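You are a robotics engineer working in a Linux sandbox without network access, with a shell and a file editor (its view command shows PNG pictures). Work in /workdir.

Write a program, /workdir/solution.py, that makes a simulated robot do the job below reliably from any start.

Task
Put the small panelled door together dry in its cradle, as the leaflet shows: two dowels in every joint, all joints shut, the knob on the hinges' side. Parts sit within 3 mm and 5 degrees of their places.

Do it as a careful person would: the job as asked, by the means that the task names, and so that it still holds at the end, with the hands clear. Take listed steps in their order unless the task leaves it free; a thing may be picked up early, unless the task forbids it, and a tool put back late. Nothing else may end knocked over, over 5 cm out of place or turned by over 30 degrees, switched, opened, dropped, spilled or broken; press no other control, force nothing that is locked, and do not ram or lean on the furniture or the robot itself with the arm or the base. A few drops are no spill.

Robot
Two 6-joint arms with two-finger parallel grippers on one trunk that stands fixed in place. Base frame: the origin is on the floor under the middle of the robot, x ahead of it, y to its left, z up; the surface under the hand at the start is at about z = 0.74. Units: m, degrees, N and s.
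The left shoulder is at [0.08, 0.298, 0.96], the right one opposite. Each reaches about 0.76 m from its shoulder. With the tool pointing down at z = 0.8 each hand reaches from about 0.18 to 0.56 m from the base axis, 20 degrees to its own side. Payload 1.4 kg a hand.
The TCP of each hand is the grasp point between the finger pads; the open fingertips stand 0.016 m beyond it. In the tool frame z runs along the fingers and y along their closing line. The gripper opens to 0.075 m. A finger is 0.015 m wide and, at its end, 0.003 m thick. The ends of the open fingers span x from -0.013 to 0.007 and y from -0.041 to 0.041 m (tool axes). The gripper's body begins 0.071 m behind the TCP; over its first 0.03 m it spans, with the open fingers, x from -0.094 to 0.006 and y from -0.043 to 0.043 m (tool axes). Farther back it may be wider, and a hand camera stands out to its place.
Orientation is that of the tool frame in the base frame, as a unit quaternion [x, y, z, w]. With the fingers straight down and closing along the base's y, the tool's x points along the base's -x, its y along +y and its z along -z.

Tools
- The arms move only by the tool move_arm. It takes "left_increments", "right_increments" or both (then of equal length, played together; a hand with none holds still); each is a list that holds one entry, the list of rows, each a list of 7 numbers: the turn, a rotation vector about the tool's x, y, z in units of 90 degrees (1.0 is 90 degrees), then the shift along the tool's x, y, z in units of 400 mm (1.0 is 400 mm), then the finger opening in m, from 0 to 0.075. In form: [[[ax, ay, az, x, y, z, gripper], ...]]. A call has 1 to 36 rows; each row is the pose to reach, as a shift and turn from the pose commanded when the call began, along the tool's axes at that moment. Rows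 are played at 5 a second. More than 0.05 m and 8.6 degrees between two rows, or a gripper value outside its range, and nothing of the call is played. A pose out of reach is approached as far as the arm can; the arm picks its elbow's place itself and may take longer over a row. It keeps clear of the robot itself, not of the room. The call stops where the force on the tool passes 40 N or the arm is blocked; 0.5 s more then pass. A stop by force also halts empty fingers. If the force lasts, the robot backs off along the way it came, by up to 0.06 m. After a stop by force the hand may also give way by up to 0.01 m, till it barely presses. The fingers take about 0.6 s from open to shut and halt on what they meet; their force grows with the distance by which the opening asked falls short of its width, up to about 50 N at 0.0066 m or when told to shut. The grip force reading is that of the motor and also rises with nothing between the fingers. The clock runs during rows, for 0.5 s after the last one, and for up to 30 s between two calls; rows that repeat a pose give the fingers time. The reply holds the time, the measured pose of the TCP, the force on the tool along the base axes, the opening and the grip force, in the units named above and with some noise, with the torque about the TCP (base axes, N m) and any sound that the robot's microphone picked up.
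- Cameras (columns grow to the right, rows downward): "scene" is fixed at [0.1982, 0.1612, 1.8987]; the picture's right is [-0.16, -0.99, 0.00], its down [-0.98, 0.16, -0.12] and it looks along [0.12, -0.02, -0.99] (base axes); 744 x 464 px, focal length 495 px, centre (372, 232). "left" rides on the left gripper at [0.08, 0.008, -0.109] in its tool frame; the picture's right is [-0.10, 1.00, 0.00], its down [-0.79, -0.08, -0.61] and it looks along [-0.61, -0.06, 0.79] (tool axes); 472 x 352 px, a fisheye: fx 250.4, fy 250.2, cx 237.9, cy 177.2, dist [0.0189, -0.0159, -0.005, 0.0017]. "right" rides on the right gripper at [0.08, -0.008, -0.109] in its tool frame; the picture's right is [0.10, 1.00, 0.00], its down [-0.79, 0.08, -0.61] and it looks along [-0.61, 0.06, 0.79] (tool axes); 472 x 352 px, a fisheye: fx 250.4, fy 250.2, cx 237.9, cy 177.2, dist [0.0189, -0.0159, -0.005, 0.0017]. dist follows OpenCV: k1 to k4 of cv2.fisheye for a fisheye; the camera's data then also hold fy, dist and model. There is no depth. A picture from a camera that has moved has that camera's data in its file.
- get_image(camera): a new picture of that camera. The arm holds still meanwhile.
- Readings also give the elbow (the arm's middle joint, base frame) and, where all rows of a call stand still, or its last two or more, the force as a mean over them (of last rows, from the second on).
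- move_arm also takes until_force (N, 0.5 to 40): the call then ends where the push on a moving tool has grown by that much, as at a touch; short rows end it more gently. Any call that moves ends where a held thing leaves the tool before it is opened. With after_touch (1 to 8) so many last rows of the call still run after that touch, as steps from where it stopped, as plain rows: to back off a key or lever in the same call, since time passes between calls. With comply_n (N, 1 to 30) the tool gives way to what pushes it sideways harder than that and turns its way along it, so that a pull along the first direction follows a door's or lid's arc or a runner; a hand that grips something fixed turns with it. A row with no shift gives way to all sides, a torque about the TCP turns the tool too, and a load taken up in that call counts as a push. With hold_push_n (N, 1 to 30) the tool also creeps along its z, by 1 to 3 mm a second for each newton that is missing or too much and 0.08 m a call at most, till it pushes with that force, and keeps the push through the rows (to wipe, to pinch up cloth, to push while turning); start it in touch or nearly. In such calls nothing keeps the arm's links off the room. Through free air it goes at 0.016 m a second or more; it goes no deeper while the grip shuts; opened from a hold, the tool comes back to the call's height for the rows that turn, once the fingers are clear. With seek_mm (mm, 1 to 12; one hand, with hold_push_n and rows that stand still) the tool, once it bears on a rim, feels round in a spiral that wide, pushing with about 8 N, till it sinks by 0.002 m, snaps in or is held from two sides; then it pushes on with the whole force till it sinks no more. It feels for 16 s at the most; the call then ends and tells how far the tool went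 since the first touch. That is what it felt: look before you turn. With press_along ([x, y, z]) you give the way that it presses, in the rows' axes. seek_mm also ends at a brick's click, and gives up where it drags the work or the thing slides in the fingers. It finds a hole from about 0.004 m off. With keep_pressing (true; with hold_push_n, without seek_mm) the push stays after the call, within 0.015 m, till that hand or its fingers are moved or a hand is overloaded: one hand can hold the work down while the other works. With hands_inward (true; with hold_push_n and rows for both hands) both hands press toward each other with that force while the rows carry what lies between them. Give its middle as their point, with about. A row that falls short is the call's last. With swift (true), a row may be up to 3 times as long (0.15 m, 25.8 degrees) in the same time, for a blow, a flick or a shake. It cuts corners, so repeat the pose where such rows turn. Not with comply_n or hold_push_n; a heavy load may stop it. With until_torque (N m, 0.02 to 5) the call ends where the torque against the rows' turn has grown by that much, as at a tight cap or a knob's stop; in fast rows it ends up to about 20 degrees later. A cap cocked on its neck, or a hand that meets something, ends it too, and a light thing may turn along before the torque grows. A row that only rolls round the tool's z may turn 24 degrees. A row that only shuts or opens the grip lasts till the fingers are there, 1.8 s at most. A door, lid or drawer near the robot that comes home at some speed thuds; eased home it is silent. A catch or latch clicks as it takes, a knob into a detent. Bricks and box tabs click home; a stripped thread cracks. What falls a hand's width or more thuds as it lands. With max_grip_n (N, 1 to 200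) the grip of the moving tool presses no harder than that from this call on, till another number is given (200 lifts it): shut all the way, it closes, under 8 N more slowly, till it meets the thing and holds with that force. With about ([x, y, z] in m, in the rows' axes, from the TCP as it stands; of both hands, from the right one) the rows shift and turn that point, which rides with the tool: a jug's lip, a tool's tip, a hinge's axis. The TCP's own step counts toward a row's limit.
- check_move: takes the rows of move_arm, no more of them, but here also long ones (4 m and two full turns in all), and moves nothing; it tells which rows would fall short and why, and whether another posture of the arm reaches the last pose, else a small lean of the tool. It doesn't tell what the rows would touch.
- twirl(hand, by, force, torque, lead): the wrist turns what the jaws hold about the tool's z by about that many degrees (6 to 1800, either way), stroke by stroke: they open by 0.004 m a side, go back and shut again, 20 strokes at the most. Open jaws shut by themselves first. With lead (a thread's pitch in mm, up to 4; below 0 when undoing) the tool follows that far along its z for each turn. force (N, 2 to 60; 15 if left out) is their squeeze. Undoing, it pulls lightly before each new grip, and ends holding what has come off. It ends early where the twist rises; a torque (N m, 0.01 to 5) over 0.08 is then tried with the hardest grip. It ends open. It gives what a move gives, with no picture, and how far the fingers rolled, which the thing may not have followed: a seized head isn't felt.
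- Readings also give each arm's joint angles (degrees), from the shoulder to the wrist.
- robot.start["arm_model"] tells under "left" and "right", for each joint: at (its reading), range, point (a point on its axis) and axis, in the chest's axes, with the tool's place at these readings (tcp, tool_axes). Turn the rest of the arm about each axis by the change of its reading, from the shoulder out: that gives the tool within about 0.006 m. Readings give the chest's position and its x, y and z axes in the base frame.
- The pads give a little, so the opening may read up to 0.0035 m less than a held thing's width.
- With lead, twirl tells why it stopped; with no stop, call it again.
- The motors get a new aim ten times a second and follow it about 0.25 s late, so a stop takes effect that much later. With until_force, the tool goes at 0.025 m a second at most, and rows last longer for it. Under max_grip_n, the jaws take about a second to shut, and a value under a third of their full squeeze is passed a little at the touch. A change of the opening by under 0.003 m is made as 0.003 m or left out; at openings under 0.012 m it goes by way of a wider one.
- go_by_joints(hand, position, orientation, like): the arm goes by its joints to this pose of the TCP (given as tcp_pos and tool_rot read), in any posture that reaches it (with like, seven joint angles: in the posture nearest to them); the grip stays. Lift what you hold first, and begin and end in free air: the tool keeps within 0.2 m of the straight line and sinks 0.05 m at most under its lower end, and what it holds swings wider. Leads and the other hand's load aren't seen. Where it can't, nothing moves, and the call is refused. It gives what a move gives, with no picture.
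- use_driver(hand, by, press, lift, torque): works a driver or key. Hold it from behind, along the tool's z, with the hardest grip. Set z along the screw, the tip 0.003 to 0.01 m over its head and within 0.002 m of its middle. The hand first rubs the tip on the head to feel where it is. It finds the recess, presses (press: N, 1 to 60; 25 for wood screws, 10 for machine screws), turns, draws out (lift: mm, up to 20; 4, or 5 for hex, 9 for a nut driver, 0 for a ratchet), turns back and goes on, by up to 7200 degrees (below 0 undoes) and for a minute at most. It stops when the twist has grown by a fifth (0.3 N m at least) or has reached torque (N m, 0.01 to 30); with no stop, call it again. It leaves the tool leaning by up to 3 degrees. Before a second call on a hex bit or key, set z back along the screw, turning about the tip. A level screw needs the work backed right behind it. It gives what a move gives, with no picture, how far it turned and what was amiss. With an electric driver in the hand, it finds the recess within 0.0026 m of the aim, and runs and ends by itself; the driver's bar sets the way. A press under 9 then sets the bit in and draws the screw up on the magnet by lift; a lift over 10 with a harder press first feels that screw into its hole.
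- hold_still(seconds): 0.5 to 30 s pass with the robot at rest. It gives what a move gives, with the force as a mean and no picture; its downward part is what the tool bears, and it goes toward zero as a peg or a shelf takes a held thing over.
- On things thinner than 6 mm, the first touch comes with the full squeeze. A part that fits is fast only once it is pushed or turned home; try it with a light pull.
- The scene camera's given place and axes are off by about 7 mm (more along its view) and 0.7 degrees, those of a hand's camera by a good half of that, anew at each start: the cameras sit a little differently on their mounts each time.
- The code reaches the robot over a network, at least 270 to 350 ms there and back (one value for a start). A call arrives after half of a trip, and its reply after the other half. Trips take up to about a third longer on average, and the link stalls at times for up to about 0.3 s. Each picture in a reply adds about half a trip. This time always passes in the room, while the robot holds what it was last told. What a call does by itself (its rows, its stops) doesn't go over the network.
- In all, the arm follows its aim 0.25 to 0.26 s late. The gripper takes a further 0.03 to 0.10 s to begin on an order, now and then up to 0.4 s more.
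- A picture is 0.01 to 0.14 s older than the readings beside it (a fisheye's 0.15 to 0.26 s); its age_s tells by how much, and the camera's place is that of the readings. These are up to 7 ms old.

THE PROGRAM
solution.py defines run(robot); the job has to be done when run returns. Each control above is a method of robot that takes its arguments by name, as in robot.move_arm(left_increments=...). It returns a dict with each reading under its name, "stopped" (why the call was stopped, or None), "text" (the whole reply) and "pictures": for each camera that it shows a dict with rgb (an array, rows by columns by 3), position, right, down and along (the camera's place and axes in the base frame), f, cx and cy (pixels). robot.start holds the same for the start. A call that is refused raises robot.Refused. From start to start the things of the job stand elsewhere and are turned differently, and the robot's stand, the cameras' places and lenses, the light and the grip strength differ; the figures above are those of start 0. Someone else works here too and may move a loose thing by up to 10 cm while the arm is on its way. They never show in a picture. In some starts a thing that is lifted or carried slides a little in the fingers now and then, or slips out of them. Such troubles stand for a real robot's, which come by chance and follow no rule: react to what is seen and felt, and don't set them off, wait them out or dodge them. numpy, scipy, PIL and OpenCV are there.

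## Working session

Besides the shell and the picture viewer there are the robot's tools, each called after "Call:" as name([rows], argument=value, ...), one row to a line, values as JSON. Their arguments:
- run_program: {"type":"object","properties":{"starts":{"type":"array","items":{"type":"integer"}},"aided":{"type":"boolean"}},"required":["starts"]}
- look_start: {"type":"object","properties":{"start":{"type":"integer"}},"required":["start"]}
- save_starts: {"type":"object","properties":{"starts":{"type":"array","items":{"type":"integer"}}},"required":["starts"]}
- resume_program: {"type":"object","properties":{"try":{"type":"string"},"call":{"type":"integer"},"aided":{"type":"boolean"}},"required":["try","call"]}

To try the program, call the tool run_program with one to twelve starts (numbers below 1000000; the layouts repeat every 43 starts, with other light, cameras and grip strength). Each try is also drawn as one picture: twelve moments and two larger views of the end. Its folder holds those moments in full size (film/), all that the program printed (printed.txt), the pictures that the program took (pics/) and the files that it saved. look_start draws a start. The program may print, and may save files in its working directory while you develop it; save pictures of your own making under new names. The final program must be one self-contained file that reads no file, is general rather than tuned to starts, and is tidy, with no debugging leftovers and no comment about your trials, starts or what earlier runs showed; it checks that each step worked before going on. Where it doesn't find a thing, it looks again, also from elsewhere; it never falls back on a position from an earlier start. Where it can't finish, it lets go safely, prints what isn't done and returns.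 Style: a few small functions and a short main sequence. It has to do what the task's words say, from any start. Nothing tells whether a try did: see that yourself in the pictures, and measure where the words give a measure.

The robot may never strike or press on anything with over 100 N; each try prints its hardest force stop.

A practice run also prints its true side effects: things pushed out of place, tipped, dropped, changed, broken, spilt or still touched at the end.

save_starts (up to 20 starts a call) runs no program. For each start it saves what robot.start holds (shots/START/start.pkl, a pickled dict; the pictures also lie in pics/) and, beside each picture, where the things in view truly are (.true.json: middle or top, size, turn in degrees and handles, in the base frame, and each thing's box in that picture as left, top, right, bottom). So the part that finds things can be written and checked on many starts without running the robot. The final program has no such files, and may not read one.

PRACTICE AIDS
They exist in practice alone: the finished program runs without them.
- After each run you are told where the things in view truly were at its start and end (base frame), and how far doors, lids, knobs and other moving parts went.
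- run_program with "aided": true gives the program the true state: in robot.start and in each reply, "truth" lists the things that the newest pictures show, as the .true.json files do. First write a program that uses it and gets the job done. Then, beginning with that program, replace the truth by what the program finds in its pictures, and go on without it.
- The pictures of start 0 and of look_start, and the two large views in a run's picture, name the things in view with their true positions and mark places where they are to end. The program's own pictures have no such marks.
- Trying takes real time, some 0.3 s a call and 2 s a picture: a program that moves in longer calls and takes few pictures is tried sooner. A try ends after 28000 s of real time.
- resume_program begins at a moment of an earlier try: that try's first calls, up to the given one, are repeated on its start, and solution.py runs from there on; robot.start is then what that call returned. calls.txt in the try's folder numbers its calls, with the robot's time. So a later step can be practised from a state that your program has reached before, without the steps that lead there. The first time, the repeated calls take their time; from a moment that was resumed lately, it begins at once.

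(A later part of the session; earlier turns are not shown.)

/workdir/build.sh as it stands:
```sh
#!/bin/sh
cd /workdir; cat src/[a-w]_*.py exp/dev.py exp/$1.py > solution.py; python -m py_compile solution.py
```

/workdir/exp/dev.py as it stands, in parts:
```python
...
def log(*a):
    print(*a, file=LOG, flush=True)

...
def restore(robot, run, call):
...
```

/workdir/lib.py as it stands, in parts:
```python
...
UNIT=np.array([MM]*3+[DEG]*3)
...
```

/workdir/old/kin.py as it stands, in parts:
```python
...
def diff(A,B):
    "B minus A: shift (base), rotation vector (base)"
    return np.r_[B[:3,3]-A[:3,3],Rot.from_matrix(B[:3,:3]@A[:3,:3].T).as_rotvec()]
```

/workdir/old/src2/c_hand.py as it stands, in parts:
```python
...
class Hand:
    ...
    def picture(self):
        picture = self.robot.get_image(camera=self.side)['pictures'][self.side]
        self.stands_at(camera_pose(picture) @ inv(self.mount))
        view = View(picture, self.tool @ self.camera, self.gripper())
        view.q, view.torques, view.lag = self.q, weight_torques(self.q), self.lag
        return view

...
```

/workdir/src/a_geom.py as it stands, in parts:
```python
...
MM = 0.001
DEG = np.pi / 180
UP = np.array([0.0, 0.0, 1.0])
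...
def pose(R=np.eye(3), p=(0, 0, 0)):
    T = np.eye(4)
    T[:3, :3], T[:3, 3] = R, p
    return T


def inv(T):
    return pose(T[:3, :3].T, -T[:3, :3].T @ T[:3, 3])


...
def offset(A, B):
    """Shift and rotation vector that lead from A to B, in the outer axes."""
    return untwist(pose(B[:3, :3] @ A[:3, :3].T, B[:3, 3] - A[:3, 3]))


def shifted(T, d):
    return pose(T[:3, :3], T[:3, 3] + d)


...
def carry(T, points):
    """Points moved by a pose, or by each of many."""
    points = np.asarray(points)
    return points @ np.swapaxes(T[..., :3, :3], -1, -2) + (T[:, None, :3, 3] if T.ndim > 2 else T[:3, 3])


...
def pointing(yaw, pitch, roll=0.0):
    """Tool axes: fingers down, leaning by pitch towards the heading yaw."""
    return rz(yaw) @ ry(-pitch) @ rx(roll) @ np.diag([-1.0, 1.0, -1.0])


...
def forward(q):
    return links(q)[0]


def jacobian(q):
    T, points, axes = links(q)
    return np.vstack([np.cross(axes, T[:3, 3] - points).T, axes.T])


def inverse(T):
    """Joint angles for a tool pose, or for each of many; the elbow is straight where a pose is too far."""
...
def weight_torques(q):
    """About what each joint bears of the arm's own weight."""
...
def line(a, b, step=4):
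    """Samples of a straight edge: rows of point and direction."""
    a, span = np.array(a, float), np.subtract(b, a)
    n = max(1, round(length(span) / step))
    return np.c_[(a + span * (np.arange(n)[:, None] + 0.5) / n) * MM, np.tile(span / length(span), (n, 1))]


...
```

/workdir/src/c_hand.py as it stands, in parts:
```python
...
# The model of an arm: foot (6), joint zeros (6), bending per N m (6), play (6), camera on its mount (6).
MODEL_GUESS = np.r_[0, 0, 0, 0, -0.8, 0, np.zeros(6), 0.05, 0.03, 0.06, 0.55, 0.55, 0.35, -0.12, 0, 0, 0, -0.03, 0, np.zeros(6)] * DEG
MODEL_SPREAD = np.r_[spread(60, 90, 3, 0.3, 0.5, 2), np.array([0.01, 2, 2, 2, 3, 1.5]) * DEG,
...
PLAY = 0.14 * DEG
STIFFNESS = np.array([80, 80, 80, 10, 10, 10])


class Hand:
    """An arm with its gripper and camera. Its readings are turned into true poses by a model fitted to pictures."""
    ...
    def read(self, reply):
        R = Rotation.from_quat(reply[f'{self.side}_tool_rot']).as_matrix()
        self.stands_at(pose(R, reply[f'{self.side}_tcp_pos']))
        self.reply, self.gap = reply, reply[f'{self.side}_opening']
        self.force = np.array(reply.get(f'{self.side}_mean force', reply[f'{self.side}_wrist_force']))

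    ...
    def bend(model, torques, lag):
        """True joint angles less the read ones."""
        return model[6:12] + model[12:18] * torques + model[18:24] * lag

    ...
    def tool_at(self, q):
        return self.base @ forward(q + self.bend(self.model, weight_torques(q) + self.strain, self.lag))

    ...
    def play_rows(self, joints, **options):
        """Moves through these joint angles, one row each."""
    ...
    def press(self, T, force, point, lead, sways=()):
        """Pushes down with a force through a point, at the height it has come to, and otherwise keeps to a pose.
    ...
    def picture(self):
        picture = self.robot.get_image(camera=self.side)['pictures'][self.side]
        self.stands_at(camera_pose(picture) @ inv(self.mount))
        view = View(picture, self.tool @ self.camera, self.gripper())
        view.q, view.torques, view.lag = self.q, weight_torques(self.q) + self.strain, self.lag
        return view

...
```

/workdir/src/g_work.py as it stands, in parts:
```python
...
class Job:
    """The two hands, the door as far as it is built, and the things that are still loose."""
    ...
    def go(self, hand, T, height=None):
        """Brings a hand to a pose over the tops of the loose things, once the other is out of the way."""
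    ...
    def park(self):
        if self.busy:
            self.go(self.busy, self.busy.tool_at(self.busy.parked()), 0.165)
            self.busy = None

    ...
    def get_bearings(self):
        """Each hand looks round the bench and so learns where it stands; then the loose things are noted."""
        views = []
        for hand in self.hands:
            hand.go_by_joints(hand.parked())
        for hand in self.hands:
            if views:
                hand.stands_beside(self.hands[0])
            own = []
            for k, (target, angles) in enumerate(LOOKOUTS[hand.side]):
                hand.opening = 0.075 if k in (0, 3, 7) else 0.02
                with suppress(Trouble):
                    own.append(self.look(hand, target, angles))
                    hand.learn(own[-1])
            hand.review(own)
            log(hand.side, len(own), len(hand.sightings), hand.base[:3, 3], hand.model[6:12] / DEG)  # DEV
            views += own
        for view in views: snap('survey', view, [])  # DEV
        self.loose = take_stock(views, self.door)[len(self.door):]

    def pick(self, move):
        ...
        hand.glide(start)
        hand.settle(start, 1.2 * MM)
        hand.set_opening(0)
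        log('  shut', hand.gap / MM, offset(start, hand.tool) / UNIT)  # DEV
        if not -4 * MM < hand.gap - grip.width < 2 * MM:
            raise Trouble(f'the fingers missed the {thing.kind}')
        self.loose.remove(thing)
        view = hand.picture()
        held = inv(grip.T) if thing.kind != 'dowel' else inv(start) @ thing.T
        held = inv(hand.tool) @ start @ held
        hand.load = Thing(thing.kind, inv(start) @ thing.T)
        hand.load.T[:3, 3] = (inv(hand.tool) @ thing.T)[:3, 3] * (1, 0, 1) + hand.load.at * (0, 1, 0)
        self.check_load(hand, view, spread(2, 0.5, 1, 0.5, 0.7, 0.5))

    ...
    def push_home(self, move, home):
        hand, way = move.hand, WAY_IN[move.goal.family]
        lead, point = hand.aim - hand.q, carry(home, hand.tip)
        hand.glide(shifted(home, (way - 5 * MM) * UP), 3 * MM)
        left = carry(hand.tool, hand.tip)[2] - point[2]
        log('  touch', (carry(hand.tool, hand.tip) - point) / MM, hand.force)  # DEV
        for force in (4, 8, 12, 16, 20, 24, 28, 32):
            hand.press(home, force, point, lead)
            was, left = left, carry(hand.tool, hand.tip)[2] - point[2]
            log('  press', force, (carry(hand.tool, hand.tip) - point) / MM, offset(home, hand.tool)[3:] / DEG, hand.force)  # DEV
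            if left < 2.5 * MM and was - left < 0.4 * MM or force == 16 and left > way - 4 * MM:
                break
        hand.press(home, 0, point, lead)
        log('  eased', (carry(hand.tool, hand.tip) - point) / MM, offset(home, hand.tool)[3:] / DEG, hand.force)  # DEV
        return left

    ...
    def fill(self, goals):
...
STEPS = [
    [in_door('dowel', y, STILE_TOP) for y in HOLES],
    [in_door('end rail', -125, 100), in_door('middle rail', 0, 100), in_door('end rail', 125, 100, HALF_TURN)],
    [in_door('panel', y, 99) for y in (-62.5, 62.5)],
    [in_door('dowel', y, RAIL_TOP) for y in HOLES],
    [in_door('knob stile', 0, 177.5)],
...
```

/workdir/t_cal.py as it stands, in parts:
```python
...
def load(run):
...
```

Call:
resume_program(try="020_start0", call=112)

```text
start 0: the program ran to its end; ended at 292 s after 51 calls; force stops 0; side effects: door dowel is still touched; picture: runs/021_start0/film.png
truly, at the start (base frame, m): knob stile middle [0.335, -0.048, 0.762], turned -89.0 degrees; end rail middle [0.374, 0.313, 0.795], turned -98.0 degrees; twin-grooved rail middle [0.335, 0.171, 0.795], turned 97.0 degrees; end rail middle [0.413, 0.66, 0.795], turned -166.0 degrees; plywood door panel middle [0.315, 0.563, 0.806], turned -69.0 degrees; plywood door panel middle [0.357, 0.45, 0.806], turned -69.0 degrees; fluted dowel middle [0.255, 0.01, 0.76], turned 90.0 degrees; fluted dowel middle [0.267, 0.124, 0.76], turned 43.0 degrees; fluted dowel middle [0.36, 0.123, 0.76], turned -177.0 degrees; fluted dowel middle [0.588, -0.182, 0.76], turned 179.0 degrees; fluted dowel middle [0.458, -0.045, 0.76], turned 120.0 degrees; fluted dowel middle [0.395, 0.084, 0.76], turned -167.0 degrees; fluted dowel middle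 [0.375, 0.195, 0.76], turned -150.0 degrees; fluted dowel middle [0.265, 0.047, 0.76], turned 160.0 degrees; fluted dowel middle [0.42, 0.004, 0.76], turned 122.0 degrees; fluted dowel middle [0.32, -0.271, 0.76], turned -129.0 degrees
truly, at the end (base frame, m): knob stile middle [0.335, -0.048, 0.762], turned -89.0 degrees; end rail middle [0.374, 0.313, 0.795], turned -98.0 degrees; twin-grooved rail middle [0.335, 0.171, 0.795], turned 97.0 degrees; end rail middle [0.413, 0.66, 0.795], turned -166.0 degrees; plywood door panel middle [0.315, 0.563, 0.806], turned -69.0 degrees; plywood door panel middle [0.357, 0.45, 0.806], turned -69.0 degrees; fluted dowel middle [0.588, -0.182, 0.76], turned 179.0 degrees; fluted dowel middle [0.458, -0.045, 0.76], turned 120.0 degrees; fluted dowel middle [0.495, 0.209, 0.784], turned 146.0 degrees; fluted dowel middle [0.32, -0.271, 0.76], turned -129.0 degrees; fluted dowel middle [0.495, 0.334, 0.784], turned -40.0 degrees; fluted dowel middle [0.388, -0.226, 0.76], turned -106.0 degrees; hinge stile middle [0.495, 0.22, 0.762], turned -90.0 degrees; slotted block middle [0.336, 0.506, 0.754], turned -69.0 degrees; wide top board middle [0.317, -0.677, 0.764], turned -90.0 degrees; narrow top board middle [0.317, -0.781, 0.764], turned -90.0 degrees
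<run_path>.Trouble: end
```

```bash
cd /workdir; grep -e press -e '!!' runs/021_start0/log.txt | cut -c1-170; cat > t8.py <<'E'
from lib import *
np.set_printoptions(precision=2)
S=pickle.load(open('runs/020_start0/state_112.pkl','rb')); h=Hand.__new__(Hand); h.__dict__.update(S['hands'][0])
D=pickle.load(open('runs/021_start0/data.pkl','rb'))
for d in D:
    qt=inverse(inv(h.base)@d['T']); e=qt-d['q']-h.bend(h.model,weight_torques(d['q']),d['lag'])
    print('strain',d['strain'],'K(q-aim)',STIFFNESS*(d['q']-d['aim']),'flex',e/DEG)
E
OMP_NUM_THREADS=1 python t8.py
```

```text
  press 0 believed [ 0.6  0.2 17.4] seen [ 0.4  0.7 17.6] [-0.1 -0.5  0.1] 0.91 [-1.3 -0.1  0.9]
  press 4 believed [ 0.7  0.6 17.1] seen [ 0.4  0.7 17.6] [-0.  -0.5  0.2] 0.91 [-1.7 -0.3  5.4]
  press 8 believed [ 1.1  1.4 16.5] seen [ 0.3  0.7 17.4] [ 0.  -0.5  0.3] 0.91 [1.7 0.2 7.9]
  press 12 believed [ 0.8  1.9 13.2] seen [-0.   0.5 14.7] [ 0.3 -0.4  0.2] 0.9 [ 1.   0.4 12.1]
  press 16 believed [0.3 2.  9.7] seen [ 0.   0.5 11.8] [ 0.5 -0.3  0.2] 0.9 [ 0.8 -0.1 16.2]
  press 20 believed [-0.6  2.3  6.8] seen [ 0.   0.6 10.2] [ 0.6 -0.5  0.3] 0.89 [ 0.9 -0.3 20. ]
  press 23 believed [-1.8  2.5 -0.4] seen [0.1 0.6 4. ] [ 0.7 -0.3  0.1] 0.91 [ 2.1 -0.4 20. ]
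  press 26 believed [-1.8  3.4 -6.3] seen [ 0.3  0.6 -1.1] [ 0.8 -0.4  0.2] 0.9 [ 0.9 -0.4 25.1]
  press 29 believed [ -3.    3.6 -10.7] seen [-10.3   1.5  -3. ] [ 1.  -0.4  0.5] 0.48 [-0.3 -0.6 29.1]
  press 20 believed [-0.6  3.3 -5.4] seen [ 0.5  0.7 -1.2] [ 0.8 -0.6  0.2] 0.9 [-1.3 -0.8 24.3]
  press 10 believed [ 1.3  2.9 -2.9] seen [ 0.5  0.6 -1.2] [ 0.7 -0.6  0.2] 0.9 [-1.7 -0.5 12.4]
  press 0 believed [ 0.4  2.3 -1.5] seen [ 0.6  0.6 -1.2] [ 0.5 -0.6  0.2] 0.9 [ 0.2 -0.5  2.6]
strain [0. 0. 0. 0. 0. 0.] K(q-aim) [ 0.1  -0.3  -0.63  0.03 -0.07 -0.01] flex [ 0.08 -0.23  0.39 -0.4  -0.07 -0.13]
strain [-0.01 -1.69 -1.13 -0.23 -0.04  0.01] K(q-aim) [ 0.1  -1.98 -1.82 -0.19 -0.1   0.  ] flex [ 0.05 -0.26  0.3  -0.4  -0.15 -0.11]
strain [-0.03 -3.37 -2.25 -0.46 -0.07  0.01] K(q-aim) [ 0.04 -3.66 -2.87 -0.45 -0.11  0.03] flex [-0.03 -0.35  0.3  -0.43 -0.21 -0.07]
strain [-0.04 -5.05 -3.37 -0.68 -0.11  0.02] K(q-aim) [-0.07 -4.91 -3.82 -0.73 -0.1   0.03] flex [-0.14 -0.44  0.24 -0.47 -0.2  -0.09]
strain [-0.05 -6.71 -4.46 -0.89 -0.13  0.03] K(q-aim) [-0.02 -6.44 -5.13 -0.89 -0.09  0.04] flex [-0.17 -0.55  0.29 -0.75 -0.2  -0.07]
strain [-0.07 -8.37 -5.51 -1.08 -0.15  0.03] K(q-aim) [-0.13 -8.43 -5.91 -1.07 -0.07  0.06] flex [-0.19 -0.65  0.12 -0.8  -0.25 -0.04]
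strain [-0.08 -9.59 -6.29 -1.22 -0.16  0.03] K(q-aim) [-0.12 -8.93 -6.42 -1.28 -0.06  0.03] flex [-0.25 -0.68 -0.11 -0.84 -0.26 -0.1 ]
strain [ -0.09 -10.8   -6.99  -1.33  -0.17   0.03] K(q-aim) [ -0.04 -10.43  -7.09  -1.38  -0.06   0.04] flex [-0.36 -0.77 -0.17 -0.8  -0.26 -0.02]
strain [ -0.1  -12.04  -7.72  -1.49  -0.18   0.04] K(q-aim) [ -0.02 -11.83  -8.24  -1.4   -0.06   0.04] flex [-0.26 -3.08  3.13 -2.29 -0.05  0.11]
strain [-0.07 -8.27 -5.25 -0.99 -0.12  0.02] K(q-aim) [-0.08 -9.74 -6.23 -0.75 -0.03  0.04] flex [-0.3  -0.71  0.01 -0.58 -0.27 -0.05]
strain [-0.03 -4.17 -2.69 -0.54 -0.07  0.01] K(q-aim) [-0.03 -4.98 -3.55 -0.46  0.02  0.03] flex [-0.28 -0.49  0.32 -0.4  -0.13 -0.07]
strain [0. 0. 0. 0. 0. 0.] K(q-aim) [ 0.07 -0.66 -0.68  0.07  0.04  0.01] flex [-0.22 -0.24  0.4  -0.42 -0.03 -0.1 ]
```

```bash
cd /workdir; python - <<'E'
p='/workdir/src/c_hand.py'; s=open(p).read()
s=s.replace("STIFFNESS = np.array([80, 80, 80, 10, 10, 10])","STIFFNESS = np.array([80, 80, 80, 10, 10, 10])\nFLEX = np.array([0.05, 0.05, 0.07, 0.4, 0.6, 0.35]) * DEG")
s=s.replace("weight_torques(q) + self.strain, self.lag))","weight_torques(q), self.lag) + FLEX * self.strain)")
s=s.replace("weight_torques(q) + self.strain, self.lag)","weight_torques(q), self.lag) - FLEX * self.strain")
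s=s.replace("weight_torques(self.q) + self.strain, self.lag","weight_torques(self.q), self.lag")
s=s.replace("0.05, 0.03, 0.06, 0.55, 0.55, 0.35","0.05, 0.03, 0.05, 0.62, 0.75, 0.35")
open(p,'w').write(s)
p='/workdir/src/g_work.py'; s=open(p).read()
old=s[s.index("        for force in (4, 8"):s.index("        hand.press(home, 0, point, lead)")]
s=s.replace(old,'''        with suppress(Trouble):
            for force in (5, 10, 15, 19, 23, 26, 29, 29, 29):
                rock = [a * DEG * UP for a in (3, 5, 0, -5, -3)] if force == 29 else []
                hand.press(home, force, point, lead, rock)
                was, left = left, carry(hand.tool, hand.tip)[2] - point[2]
                log('  press', force, (carry(hand.tool, hand.tip) - point) / MM, offset(home, hand.tool)[3:] / DEG, hand.force)  # DEV
                if left < -MM or left < MM and was - left < 0.6 * MM or force == 19 and left > way - 4 * MM:
                    break
''')
s=s.replace('''        held = inv(grip.T) if thing.kind != 'dowel' else inv(start) @ thing.T
        held = inv(hand.tool) @ start @ held
''','')
open(p,'w').write(s)
E
cat > exp/f1.py <<'E'

@guarded
def run(robot):
    job = restore(robot, '020_start0', 112)
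    job.fill(STEPS[0])
    job.fill(STEPS[1][1:2])
    job.park()
E
./build.sh f1
```

```text
(no output)
```

Call:
resume_program(try="020_start0", call=112)

```text
start 0: the program ran to its end; ended at 325 s after 62 calls; force stops 0; side effects: door dowel is still touched; picture: runs/022_start0/film.png
truly, at the start (base frame, m): knob stile middle [0.335, -0.048, 0.762], turned -89.0 degrees; end rail middle [0.374, 0.313, 0.795], turned -98.0 degrees; twin-grooved rail middle [0.335, 0.171, 0.795], turned 97.0 degrees; end rail middle [0.413, 0.66, 0.795], turned -166.0 degrees; plywood door panel middle [0.315, 0.563, 0.806], turned -69.0 degrees; plywood door panel middle [0.357, 0.45, 0.806], turned -69.0 degrees; fluted dowel middle [0.255, 0.01, 0.76], turned 90.0 degrees; fluted dowel middle [0.267, 0.124, 0.76], turned 43.0 degrees; fluted dowel middle [0.36, 0.123, 0.76], turned -177.0 degrees; fluted dowel middle [0.588, -0.182, 0.76], turned 179.0 degrees; fluted dowel middle [0.458, -0.045, 0.76], turned 120.0 degrees; fluted dowel middle [0.395, 0.084, 0.76], turned -167.0 degrees; fluted dowel middle [0.375, 0.195, 0.76], turned -150.0 degrees; fluted dowel middle [0.265, 0.047, 0.76], turned 160.0 degrees; fluted dowel middle [0.42, 0.004, 0.76], turned 122.0 degrees; fluted dowel middle [0.32, -0.271, 0.76], turned -129.0 degrees
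truly, at the end (base frame, m): knob stile middle [0.335, -0.048, 0.762], turned -89.0 degrees; end rail middle [0.374, 0.313, 0.795], turned -98.0 degrees; twin-grooved rail middle [0.335, 0.171, 0.795], turned 97.0 degrees; end rail middle [0.413, 0.66, 0.795], turned -166.0 degrees; plywood door panel middle [0.315, 0.563, 0.806], turned -69.0 degrees; plywood door panel middle [0.357, 0.45, 0.806], turned -69.0 degrees; fluted dowel middle [0.36, 0.123, 0.76], turned -177.0 degrees; fluted dowel middle [0.588, -0.182, 0.76], turned 179.0 degrees; fluted dowel middle [0.458, -0.045, 0.76], turned 120.0 degrees; fluted dowel middle [0.496, 0.231, 0.805], turned -164.0 degrees; fluted dowel middle [0.375, 0.195, 0.76], turned -150.0 degrees; fluted dowel middle [0.495, 0.209, 0.784], turned 146.0 degrees; fluted dowel middle [0.32, -0.271, 0.76], turned -129.0 degrees; fluted dowel middle [0.495, 0.334, 0.788], turned -43.0 degrees; fluted dowel middle [0.388, -0.226, 0.76], turned -106.0 degrees; hinge stile middle [0.495, 0.22, 0.762], turned -90.0 degrees
<run_path>.Trouble: the dowel does not go in
```

```bash
cd /workdir; grep -v -e '^    [a-z]' -e sight -e 'File' -e '~~' runs/022_start0/log.txt | cut -c1-170 | head -120
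```

```text
MOVE @112 left dowel [ 98.5 -26.4  20.4] yaw -17 pitch 20 -> [  0. 114.  45.] yaw -0 pitch 20 cost 3.1
  hover [ 1.4 -0.4  0.1  0.   0.1 -0. ] 0.81 48 tool-hover [0.7 2.6 0.7 0.3 0.3 0.4]
      settle [-0.5  0.4 -4.6] [-0.   0.9 -0.8  0.5  0.2  0.1]
      settle [0.7 0.2 1.3] [-0.   0.1 -0.6  0.5  0.3  0.1]
  shut 8.5 [-1.4 -0.2 -1.7 -0.1  0.2 -0.3]
  load [-2.  -0.3 -1.4  0.1  0.5 -0. ] 0.68 24
  load [ 0.2  0.  -0.2 -0.   0.3  0. ] 0.86 22
  locate [-0.2  0.3  0.1  0.1 -0.2 -0. ] 0.91 473 seat [-0.1  0.2 -0.  -0.   0.   0. ] 0.95
      settle [ 1.6 -0.  -0.6] [-0.1  0.6 -0.8  0.5  0.1  0.1]
      settle [ 1.1 -0.3  2.1] [-0.1 -0.1 -0.4  0.3  0.1 -0.1]
      settle [-0.1 -0.3  0.8] [ 0.  -0.2  0.1  0.  -0.2 -0. ]
  load [ 0.2  0.  -0.2 -0.   0.2  0. ] 0.91 22
  locate [-0.3  0.3  0.   0.  -0.2 -0. ] 0.89 436 seat [-0.1  0.2 -0.  -0.   0.   0. ] 0.92
      settle [-0.4 -0.2 -1.7] [-0.   0.3 -0.1  0.  -0.  -0. ]
      settle [-0.  -0.7 -0.9] [-0.1  0.2 -0.1  0.  -0.   0.1]
      settle [ 1.  -0.1  0.6] [ 0.  -0.1  0.  -0.2 -0.1  0. ]
      settle [ 0.2 -0.4 -0.1] [-0.  -0.1  0.1 -0.2 -0.   0. ]
  touch [ 1.8  0.3 17.8] [0.6 1.2 1.3]
  press 5 [ 2.3  0.6 17.7] [ 0.4 -0.2  0.1] [0.1 0.1 6.4]
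  press 10 [ 2.3  1.2 15.5] [ 0.4 -0.1  0.1] [2.  0.  8.9]
  press 15 [ 2.   2.3 15.2] [0.5 0.  0.1] [ 0.  -0.6 14.7]
  press 19 [ 2.4  2.5 13. ] [ 0.6 -0.2  0.1] [ 1.4 -0.2 17.4]
  press 23 [0.6 3.  8.4] [ 0.8 -0.1 -0. ] [ 1.4 -0.1 20.5]
  press 26 [0.8 2.9 2.8] [ 0.8  0.3 -0. ] [ 1.2 -0.1 23.3]
  press 29 [-0.3  1.8 -1.3] [ 0.8  0.5 -0.7] [ 0.   0.1 27.6]
  eased [ 0.7 -0.1  2.6] [ 0.4  0.1 -0.8] [1.3 0.7 3. ]
== checkpoint 143 t=273
MOVE @143 left dowel [-100.3 -135.5   20.2] yaw -2 pitch 20 -> [ 0. 11. 45.] yaw -0 pitch 20 cost 3.4
  hover [ 0.1 -1.1  0.1 -0.  -0.  -0. ] 0.9 48 tool-hover [-0.6 -1.1  3.  -0.4  0.  -0.1]
      settle [-2.   1.3 -0.8] [ 0.1 -0.3  0.8 -0.6 -0.3 -0.1]
      settle [0.2 0.3 1.3] [-0.  -0.4  0.4 -0.3  0.2 -0. ]
  shut 8.7 [-0.9  0.2 -2.4  0.2  0.3 -0.1]
  load [-0.5  0.  -0.1 -0.   0.   0. ] 0.48 28
  load [-0.  -0.1 -0.1 -0.   0.1  0. ] 0.85 28
  locate [-0.2  1.5 -0.1  0.1 -0.1  0.1] 0.86 516 seat [-0.  0. -0.  0.  0. -0.] 0.92
      settle [ 0.6 -1.7 -0.8] [-0.2  0.3 -0.3  0.1 -0.1  0. ]
      settle [1.4 0.5 0.8] [ 0.1  0.2 -0.5  0.3 -0.1  0.1]
      settle [1.1 0.  0.5] [ 0.1  0.  -0.2 -0.  -0.1  0. ]
      settle [-0.9  0.6  0.2] [ 0.1 -0.2  0.2  0.1 -0.1 -0. ]
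      settle [ 0.  -0.   0.9] [ 0.  -0.1 -0.1  0.1 -0.1 -0.1]
  load [-0.1 -0.   0.  -0.  -0.   0. ] 0.89 27
  locate [-0.4 -0.6 -0.2  0.1 -0.1 -0.1] 0.82 499 seat [-0.  0. -0. -0.  0. -0.] 0.88
      settle [ 0.2  1.2 -2.9] [ 0.1  0.4 -0.  -0.3  0.1  0. ]
      settle [-0.2  0.7 -1. ] [ 0.   0.2 -0.1  0.1  0.1 -0. ]
      settle [ 0.8 -0.3  1.4] [-0.  -0.  -0.3  0.2  0.1  0.2]
      settle [ 0.7 -0.2  1.5] [-0.  -0.1 -0.3  0.3  0.1  0.2]
      settle [ 0.7 -0.3  1.2] [-0.1 -0.  -0.2  0.2  0.  -0.1]
      settle [ 0.3 -0.2  0.3] [-0.1 -0.1  0.2 -0.2  0.1 -0.1]
  touch [ 3.1 -0.7 21.4] [ 0.5 -0.3  2.5]
  press 5 [ 2.7 -0.5 22. ] [-0.1 -0.7 -0.1] [ 1.6 -0.2  4.8]
  press 10 [ 3.1 -1.9 22.3] [-0.  -0.7 -0.2] [ 0.1 -0.1  9.8]
  press 15 [ 3.1 -0.4 22.4] [ 0.2 -0.7 -0. ] [ 0.1 -0.4 14.4]
  press 19 [ 2.3  0.1 21.7] [ 0.2 -0.4 -0. ] [ 1.9 -0.2 19.2]
  eased [-0.3 -0.5 21.2] [ 0.2  0.  -0.1] [-1.7  0.5 -0.6]
Traceback (most recent call last):
<run_path>.Trouble: the dowel does not go in
```

```bash
cd /workdir
cat > exp/f2.py <<'E'

@guarded
def run(robot):
    job = restore(robot, '020_start0', 112)
    h = job.hands[0]
    job.go(h, pose(pointing(0, 20 * DEG), (0, 0.05, 0.12)))
    r = np.random.default_rng(0); q0 = h.aim; data = []
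    f = np.array([.25, .6, .5, .6, .6, .6]) * DEG
    for k in range(130):
        if k < 90:
            step = f * r.choice([0.3, 1, 2.5], 6) * r.normal(size=6) - 0.15 * (h.aim - q0)
            h.play_rows([h.aim + step] * 2)
        else:
            a = q0 + f * r.normal(size=6)
            amps = np.linspace(1.3, 0, 10 if k < 110 else 6) * (-1) ** np.arange(10 if k < 110 else 6)
            h.play_rows([a + f * x for x in amps] + [a])
        data.append(dict(aim=h.aim, q=h.q, j=h.reply['left_joint angles'], F=h.force, tq=h.reply['left_torque']))
    pickle.dump(data, open('data.pkl', 'wb'))
E
./build.sh f2
```

```text
(no output)
```

Call:
resume_program(try="020_start0", call=112)

```text
start 0: the program ran to its end; ended at 449 s after 133 calls; force stops 0; side effects: none; picture: runs/023_start0/film.png
truly, at the start (base frame, m): knob stile middle [0.335, -0.048, 0.762], turned -89.0 degrees; end rail middle [0.374, 0.313, 0.795], turned -98.0 degrees; twin-grooved rail middle [0.335, 0.171, 0.795], turned 97.0 degrees; end rail middle [0.413, 0.66, 0.795], turned -166.0 degrees; plywood door panel middle [0.315, 0.563, 0.806], turned -69.0 degrees; plywood door panel middle [0.357, 0.45, 0.806], turned -69.0 degrees; fluted dowel middle [0.255, 0.01, 0.76], turned 90.0 degrees; fluted dowel middle [0.267, 0.124, 0.76], turned 43.0 degrees; fluted dowel middle [0.36, 0.123, 0.76], turned -177.0 degrees; fluted dowel middle [0.588, -0.182, 0.76], turned 179.0 degrees; fluted dowel middle [0.458, -0.045, 0.76], turned 120.0 degrees; fluted dowel middle [0.395, 0.084, 0.76], turned -167.0 degrees; fluted dowel middle [0.375, 0.195, 0.76], turned -150.0 degrees; fluted dowel middle [0.265, 0.047, 0.76], turned 160.0 degrees; fluted dowel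 middle [0.42, 0.004, 0.76], turned 122.0 degrees; fluted dowel middle [0.32, -0.271, 0.76], turned -129.0 degrees
truly, at the end (base frame, m): knob stile middle [0.335, -0.048, 0.762], turned -89.0 degrees; end rail middle [0.374, 0.313, 0.795], turned -98.0 degrees; twin-grooved rail middle [0.335, 0.171, 0.795], turned 97.0 degrees; end rail middle [0.413, 0.66, 0.795], turned -166.0 degrees; plywood door panel middle [0.315, 0.563, 0.806], turned -69.0 degrees; plywood door panel middle [0.357, 0.45, 0.806], turned -69.0 degrees; fluted dowel middle [0.36, 0.123, 0.76], turned -177.0 degrees; fluted dowel middle [0.588, -0.182, 0.76], turned 179.0 degrees; fluted dowel middle [0.458, -0.045, 0.76], turned 120.0 degrees; fluted dowel middle [0.395, 0.084, 0.76], turned -167.0 degrees; fluted dowel middle [0.375, 0.195, 0.76], turned -150.0 degrees; fluted dowel middle [0.495, 0.209, 0.784], turned 146.0 degrees; fluted dowel middle [0.32, -0.271, 0.76], turned -129.0 degrees; fluted dowel middle [0.594, 0.194, 0.76], turned -54.0 degrees; fluted dowel middle [0.388, -0.226, 0.76], turned -106.0 degrees; hinge stile middle [0.495, 0.22, 0.762], turned -90.0 degrees
```

```bash
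cd /workdir; cat > plot.py <<'E'
import numpy as np, cv2
def panel(series,title='',size=(480,300),lines=True):
    W,H=size; im=np.full((H,W,3),255,np.uint8)
    X=np.concatenate([s[0] for s in series]); Y=np.concatenate([s[1] for s in series])
    x0,x1,y0,y1=X.min(),X.max(),Y.min(),Y.max()
    P=lambda x,y:(int(35+(x-x0)/(x1-x0+1e-9)*(W-45)),int(H-20-(y-y0)/(y1-y0+1e-9)*(H-35)))
    if y0<0<y1: cv2.line(im,P(x0,0),P(x1,0),(200,200,200))
    if x0<0<x1: cv2.line(im,P(0,y0),P(0,y1),(200,200,200))
    for s,c in zip(series,[(200,0,0),(0,0,220),(0,150,0),(0,0,0)]):
        pts=[P(x,y) for x,y in zip(*s[:2])]
        for p in pts: cv2.circle(im,p,2,c,-1)
        if lines: cv2.polylines(im,[np.array(pts)],False,c,1)
    for t,p in ((f'{y1:.2f}',(0,14)),(f'{y0:.2f}',(0,H-22)),(f'{x0:.2f}',(30,H-5)),(f'{x1:.2f}',(W-45,H-5)),(title,(W//2,12))): cv2.putText(im,t,p,0,.4,(0,0,0))
    return im
def sheet(ps,cols=3): cv2.imwrite('/workdir/v/m.png',np.vstack([np.hstack(ps[i:i+cols]) for i in range(0,len(ps),cols)]))
E
cat > t8.py <<'E'
from lib import *
from plot import *
D=pickle.load(open('runs/023_start0/data.pkl','rb'))
A=np.array([d['aim'] for d in D])/DEG; Q=np.array([d['q'] for d in D])/DEG; J=np.array([d['j'] for d in D])
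Jq=np.c_[-J[:,0],J[:,1],J[:,3]-90,J[:,4]-90,J[:,5]-90,J[:,6]]
for j in range(6):
    s=np.sign(np.corrcoef(Jq[:,j],Q[:,j])[0,1]); e=s*Jq[:,j]-Q[:,j]; print(j,s,'%.3f %.3f'%(e.mean(),e.std()),'dither lead',(A-Q)[90:110,j].mean().round(2),(A-Q)[90:110,j].std().round(2),(A-Q)[110:,j].std().round(2))
sheet([panel([(np.diff(Q[:90,j]),(A-Q)[1:90,j])],f'J{j+1}',(400,260),False) for j in range(6)])
E
OMP_NUM_THREADS=1 python t8.py
```

```text
0 1.0 0.005 0.037 dither lead -0.03 0.09 0.08
1 1.0 -0.007 0.051 dither lead -0.02 0.21 0.19
2 1.0 0.013 0.079 dither lead -0.1 0.25 0.29
3 1.0 -0.008 0.084 dither lead -0.02 0.2 0.24
4 1.0 -0.002 0.059 dither lead -0.02 0.11 0.12
5 1.0 -0.003 0.055 dither lead 0.04 0.11 0.12
```

View /workdir/v/m.png

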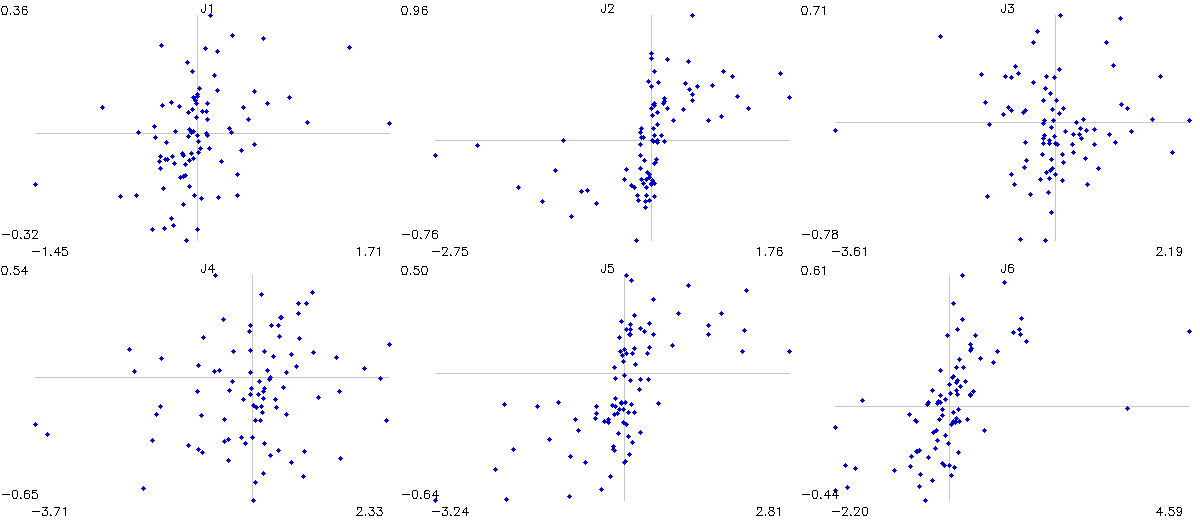

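```bash
cd /workdir; cat > t8.py <<'E'
from lib import *
from plot import *
D=pickle.load(open('runs/023_start0/data.pkl','rb'))
E=np.array([offset(forward(d['aim']),forward(d['q'])) for d in D])/UNIT
print('random',E[:90].mean(0),E[:90].std(0)); print('dither',E[90:].mean(0),E[90:].std(0))
print('autocorr',[round(np.corrcoef(E[90:-1,j],E[91:,j])[0,1],2) for j in range(6)])
F=np.array([d['F'] for d in D]); 
A=np.array([d['aim'] for d in D]); Q=np.array([d['q'] for d in D])
tau=np.array([jacobian(d['q']).T@np.r_[d['F'],d['tq']] for d in D]); print('tau/K std',(tau/STIFFNESS/DEG)[90:].std(0),'resid',((Q-A-tau/STIFFNESS)/DEG)[90:].std(0))
sheet([panel([(np.arange(130),E[:,j])],'xyzabc'[j],(400,220)) for j in range(6)])
E
OMP_NUM_THREADS=1 python t8.py
```

```text
random [-0.41  0.29 -0.14  0.07  0.08  0.02] [1.29 1.32 2.65 0.26 0.36 0.25]
dither [-0.35  0.37 -0.26  0.04  0.11  0.01] [0.84 0.55 1.39 0.1  0.17 0.11]
autocorr [np.float64(0.23), np.float64(0.04), np.float64(0.23), np.float64(0.0), np.float64(0.05), np.float64(-0.09)]
tau/K std [0.18 0.2  0.48 2.72 0.56 0.22] resid [0.2  0.23 0.57 2.73 0.55 0.26]
```

View /workdir/v/m.png

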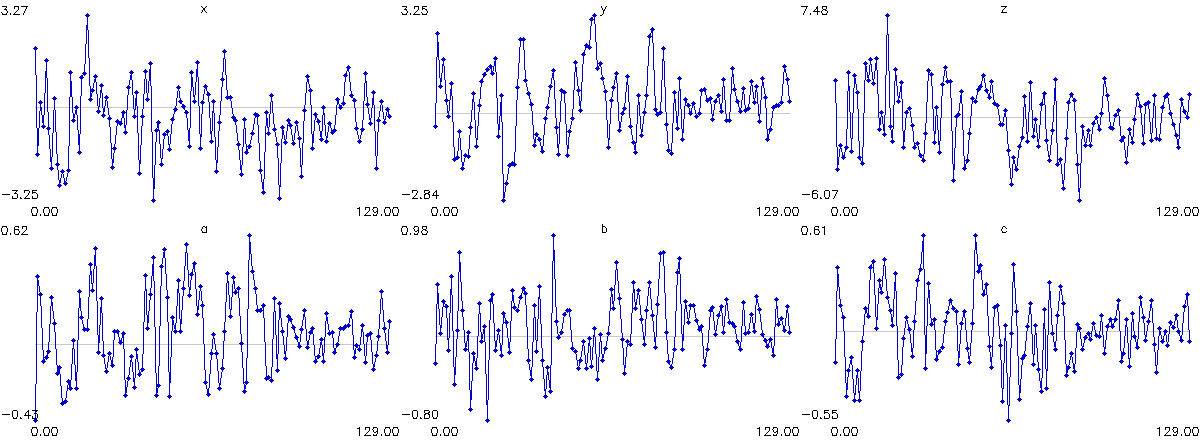

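```bash
cd /workdir; cat > exp/f2.py <<'E'

@guarded
def run(robot):
    job = restore(robot, '020_start0', 112)
    h = job.hands[0]
    job.go(h, pose(pointing(0, 20 * DEG), (0, 0.05, 0.12)))
    T0 = forward(h.aim); data = []
    at = lambda x, z: inverse(shifted(T0, np.array([x, 0, z]) * MM))
    def note(): data.append(dict(aim=h.aim, q=h.q, E=offset(T0, forward(h.q)) / UNIT, A=offset(T0, forward(h.aim)) / UNIT))
    for k in range(15): h.play_rows([at(0, 0)] * 2); note()
    for k in range(15): h.play_rows([at(0, z) for z in (10, 20, 20, 15, 10, 5, 2, 0, 0)]); note()
    for k in range(15): h.play_rows([at(0, z) for z in (10, 20, 20, 16, 13, 10, 8, 6, 5, 4, 3, 2, 1.5, 1, 0.5, 0, 0, 0)]); note()
    for k in range(30): h.play_rows([at(0.3 * k, 0)] * 2); note()
    for k in range(30): h.play_rows([at(9, -0.5 * k)] * 2); note()
    pickle.dump(data, open('data.pkl', 'wb'))
E
./build.sh f2
```

```text
(no output)
```

Call:
resume_program(try="020_start0", call=112)

```text
start 0: the program ran to its end; ended at 428 s after 108 calls; force stops 0; side effects: none; picture: runs/024_start0/film.png
truly, at the start (base frame, m): knob stile middle [0.335, -0.048, 0.762], turned -89.0 degrees; end rail middle [0.374, 0.313, 0.795], turned -98.0 degrees; twin-grooved rail middle [0.335, 0.171, 0.795], turned 97.0 degrees; end rail middle [0.413, 0.66, 0.795], turned -166.0 degrees; plywood door panel middle [0.315, 0.563, 0.806], turned -69.0 degrees; plywood door panel middle [0.357, 0.45, 0.806], turned -69.0 degrees; fluted dowel middle [0.255, 0.01, 0.76], turned 90.0 degrees; fluted dowel middle [0.267, 0.124, 0.76], turned 43.0 degrees; fluted dowel middle [0.36, 0.123, 0.76], turned -177.0 degrees; fluted dowel middle [0.588, -0.182, 0.76], turned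 179.0 degrees; fluted dowel middle [0.458, -0.045, 0.76], turned 120.0 degrees; fluted dowel middle [0.395, 0.084, 0.76], turned -167.0 degrees; fluted dowel middle [0.375, 0.195, 0.76], turned -150.0 degrees; fluted dowel middle [0.265, 0.047, 0.76], turned 160.0 degrees; fluted dowel middle [0.42, 0.004, 0.76], turned 122.0 degrees; fluted dowel middle [0.32, -0.271, 0.76], turned -129.0 degrees
truly, at the end (base frame, m): knob stile middle [0.335, -0.048, 0.762], turned -89.0 degrees; end rail middle [0.374, 0.313, 0.795], turned -98.0 degrees; twin-grooved rail middle [0.335, 0.171, 0.795], turned 97.0 degrees; end rail middle [0.413, 0.66, 0.795], turned -166.0 degrees; plywood door panel middle [0.315, 0.563, 0.806], turned -69.0 degrees; plywood door panel middle [0.357, 0.45, 0.806], turned -69.0 degrees; fluted dowel middle [0.36, 0.123, 0.76], turned -177.0 degrees; fluted dowel middle [0.588, -0.182, 0.76], turned 179.0 degrees; fluted dowel middle [0.458, -0.045, 0.76], turned 120.0 degrees; fluted dowel middle [0.395, 0.084, 0.76], turned -167.0 degrees; fluted dowel middle [0.375, 0.195, 0.76], turned -150.0 degrees; fluted dowel middle [0.495, 0.209, 0.784], turned 146.0 degrees; fluted dowel middle [0.32, -0.271, 0.76], turned -129.0 degrees; fluted dowel middle [0.594, 0.194, 0.76], turned -54.0 degrees; fluted dowel middle [0.388, -0.226, 0.76], turned -106.0 degrees; hinge stile middle [0.495, 0.22, 0.762], turned -90.0 degrees
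```

```bash
cd /workdir; cat > t8.py <<'E'
from lib import *
from plot import *
D=pickle.load(open('runs/024_start0/data.pkl','rb'))
E=np.array([d['E'] for d in D]); A=np.array([d['A'] for d in D]); n=np.arange(len(D))
for a,b in ((0,15),(15,30),(30,45)): print(E[a:b].mean(0),E[a:b].std(0))
sheet([panel([(n,E[:,j]),(n,A[:,j])],'xyzabc'[j],(400,260)) for j in range(3)])
E
OMP_NUM_THREADS=1 python t8.py
```

```text
[ 1.    0.39  3.29 -0.09 -0.29 -0.25] [0.12 0.05 0.2  0.01 0.   0.05]
[ 0.25 -0.52  4.08 -0.21 -0.29 -0.17] [0.48 0.27 0.54 0.03 0.04 0.03]
[ 0.03 -0.52  3.28 -0.13 -0.23 -0.06] [0.59 0.37 0.68 0.07 0.07 0.06]
```

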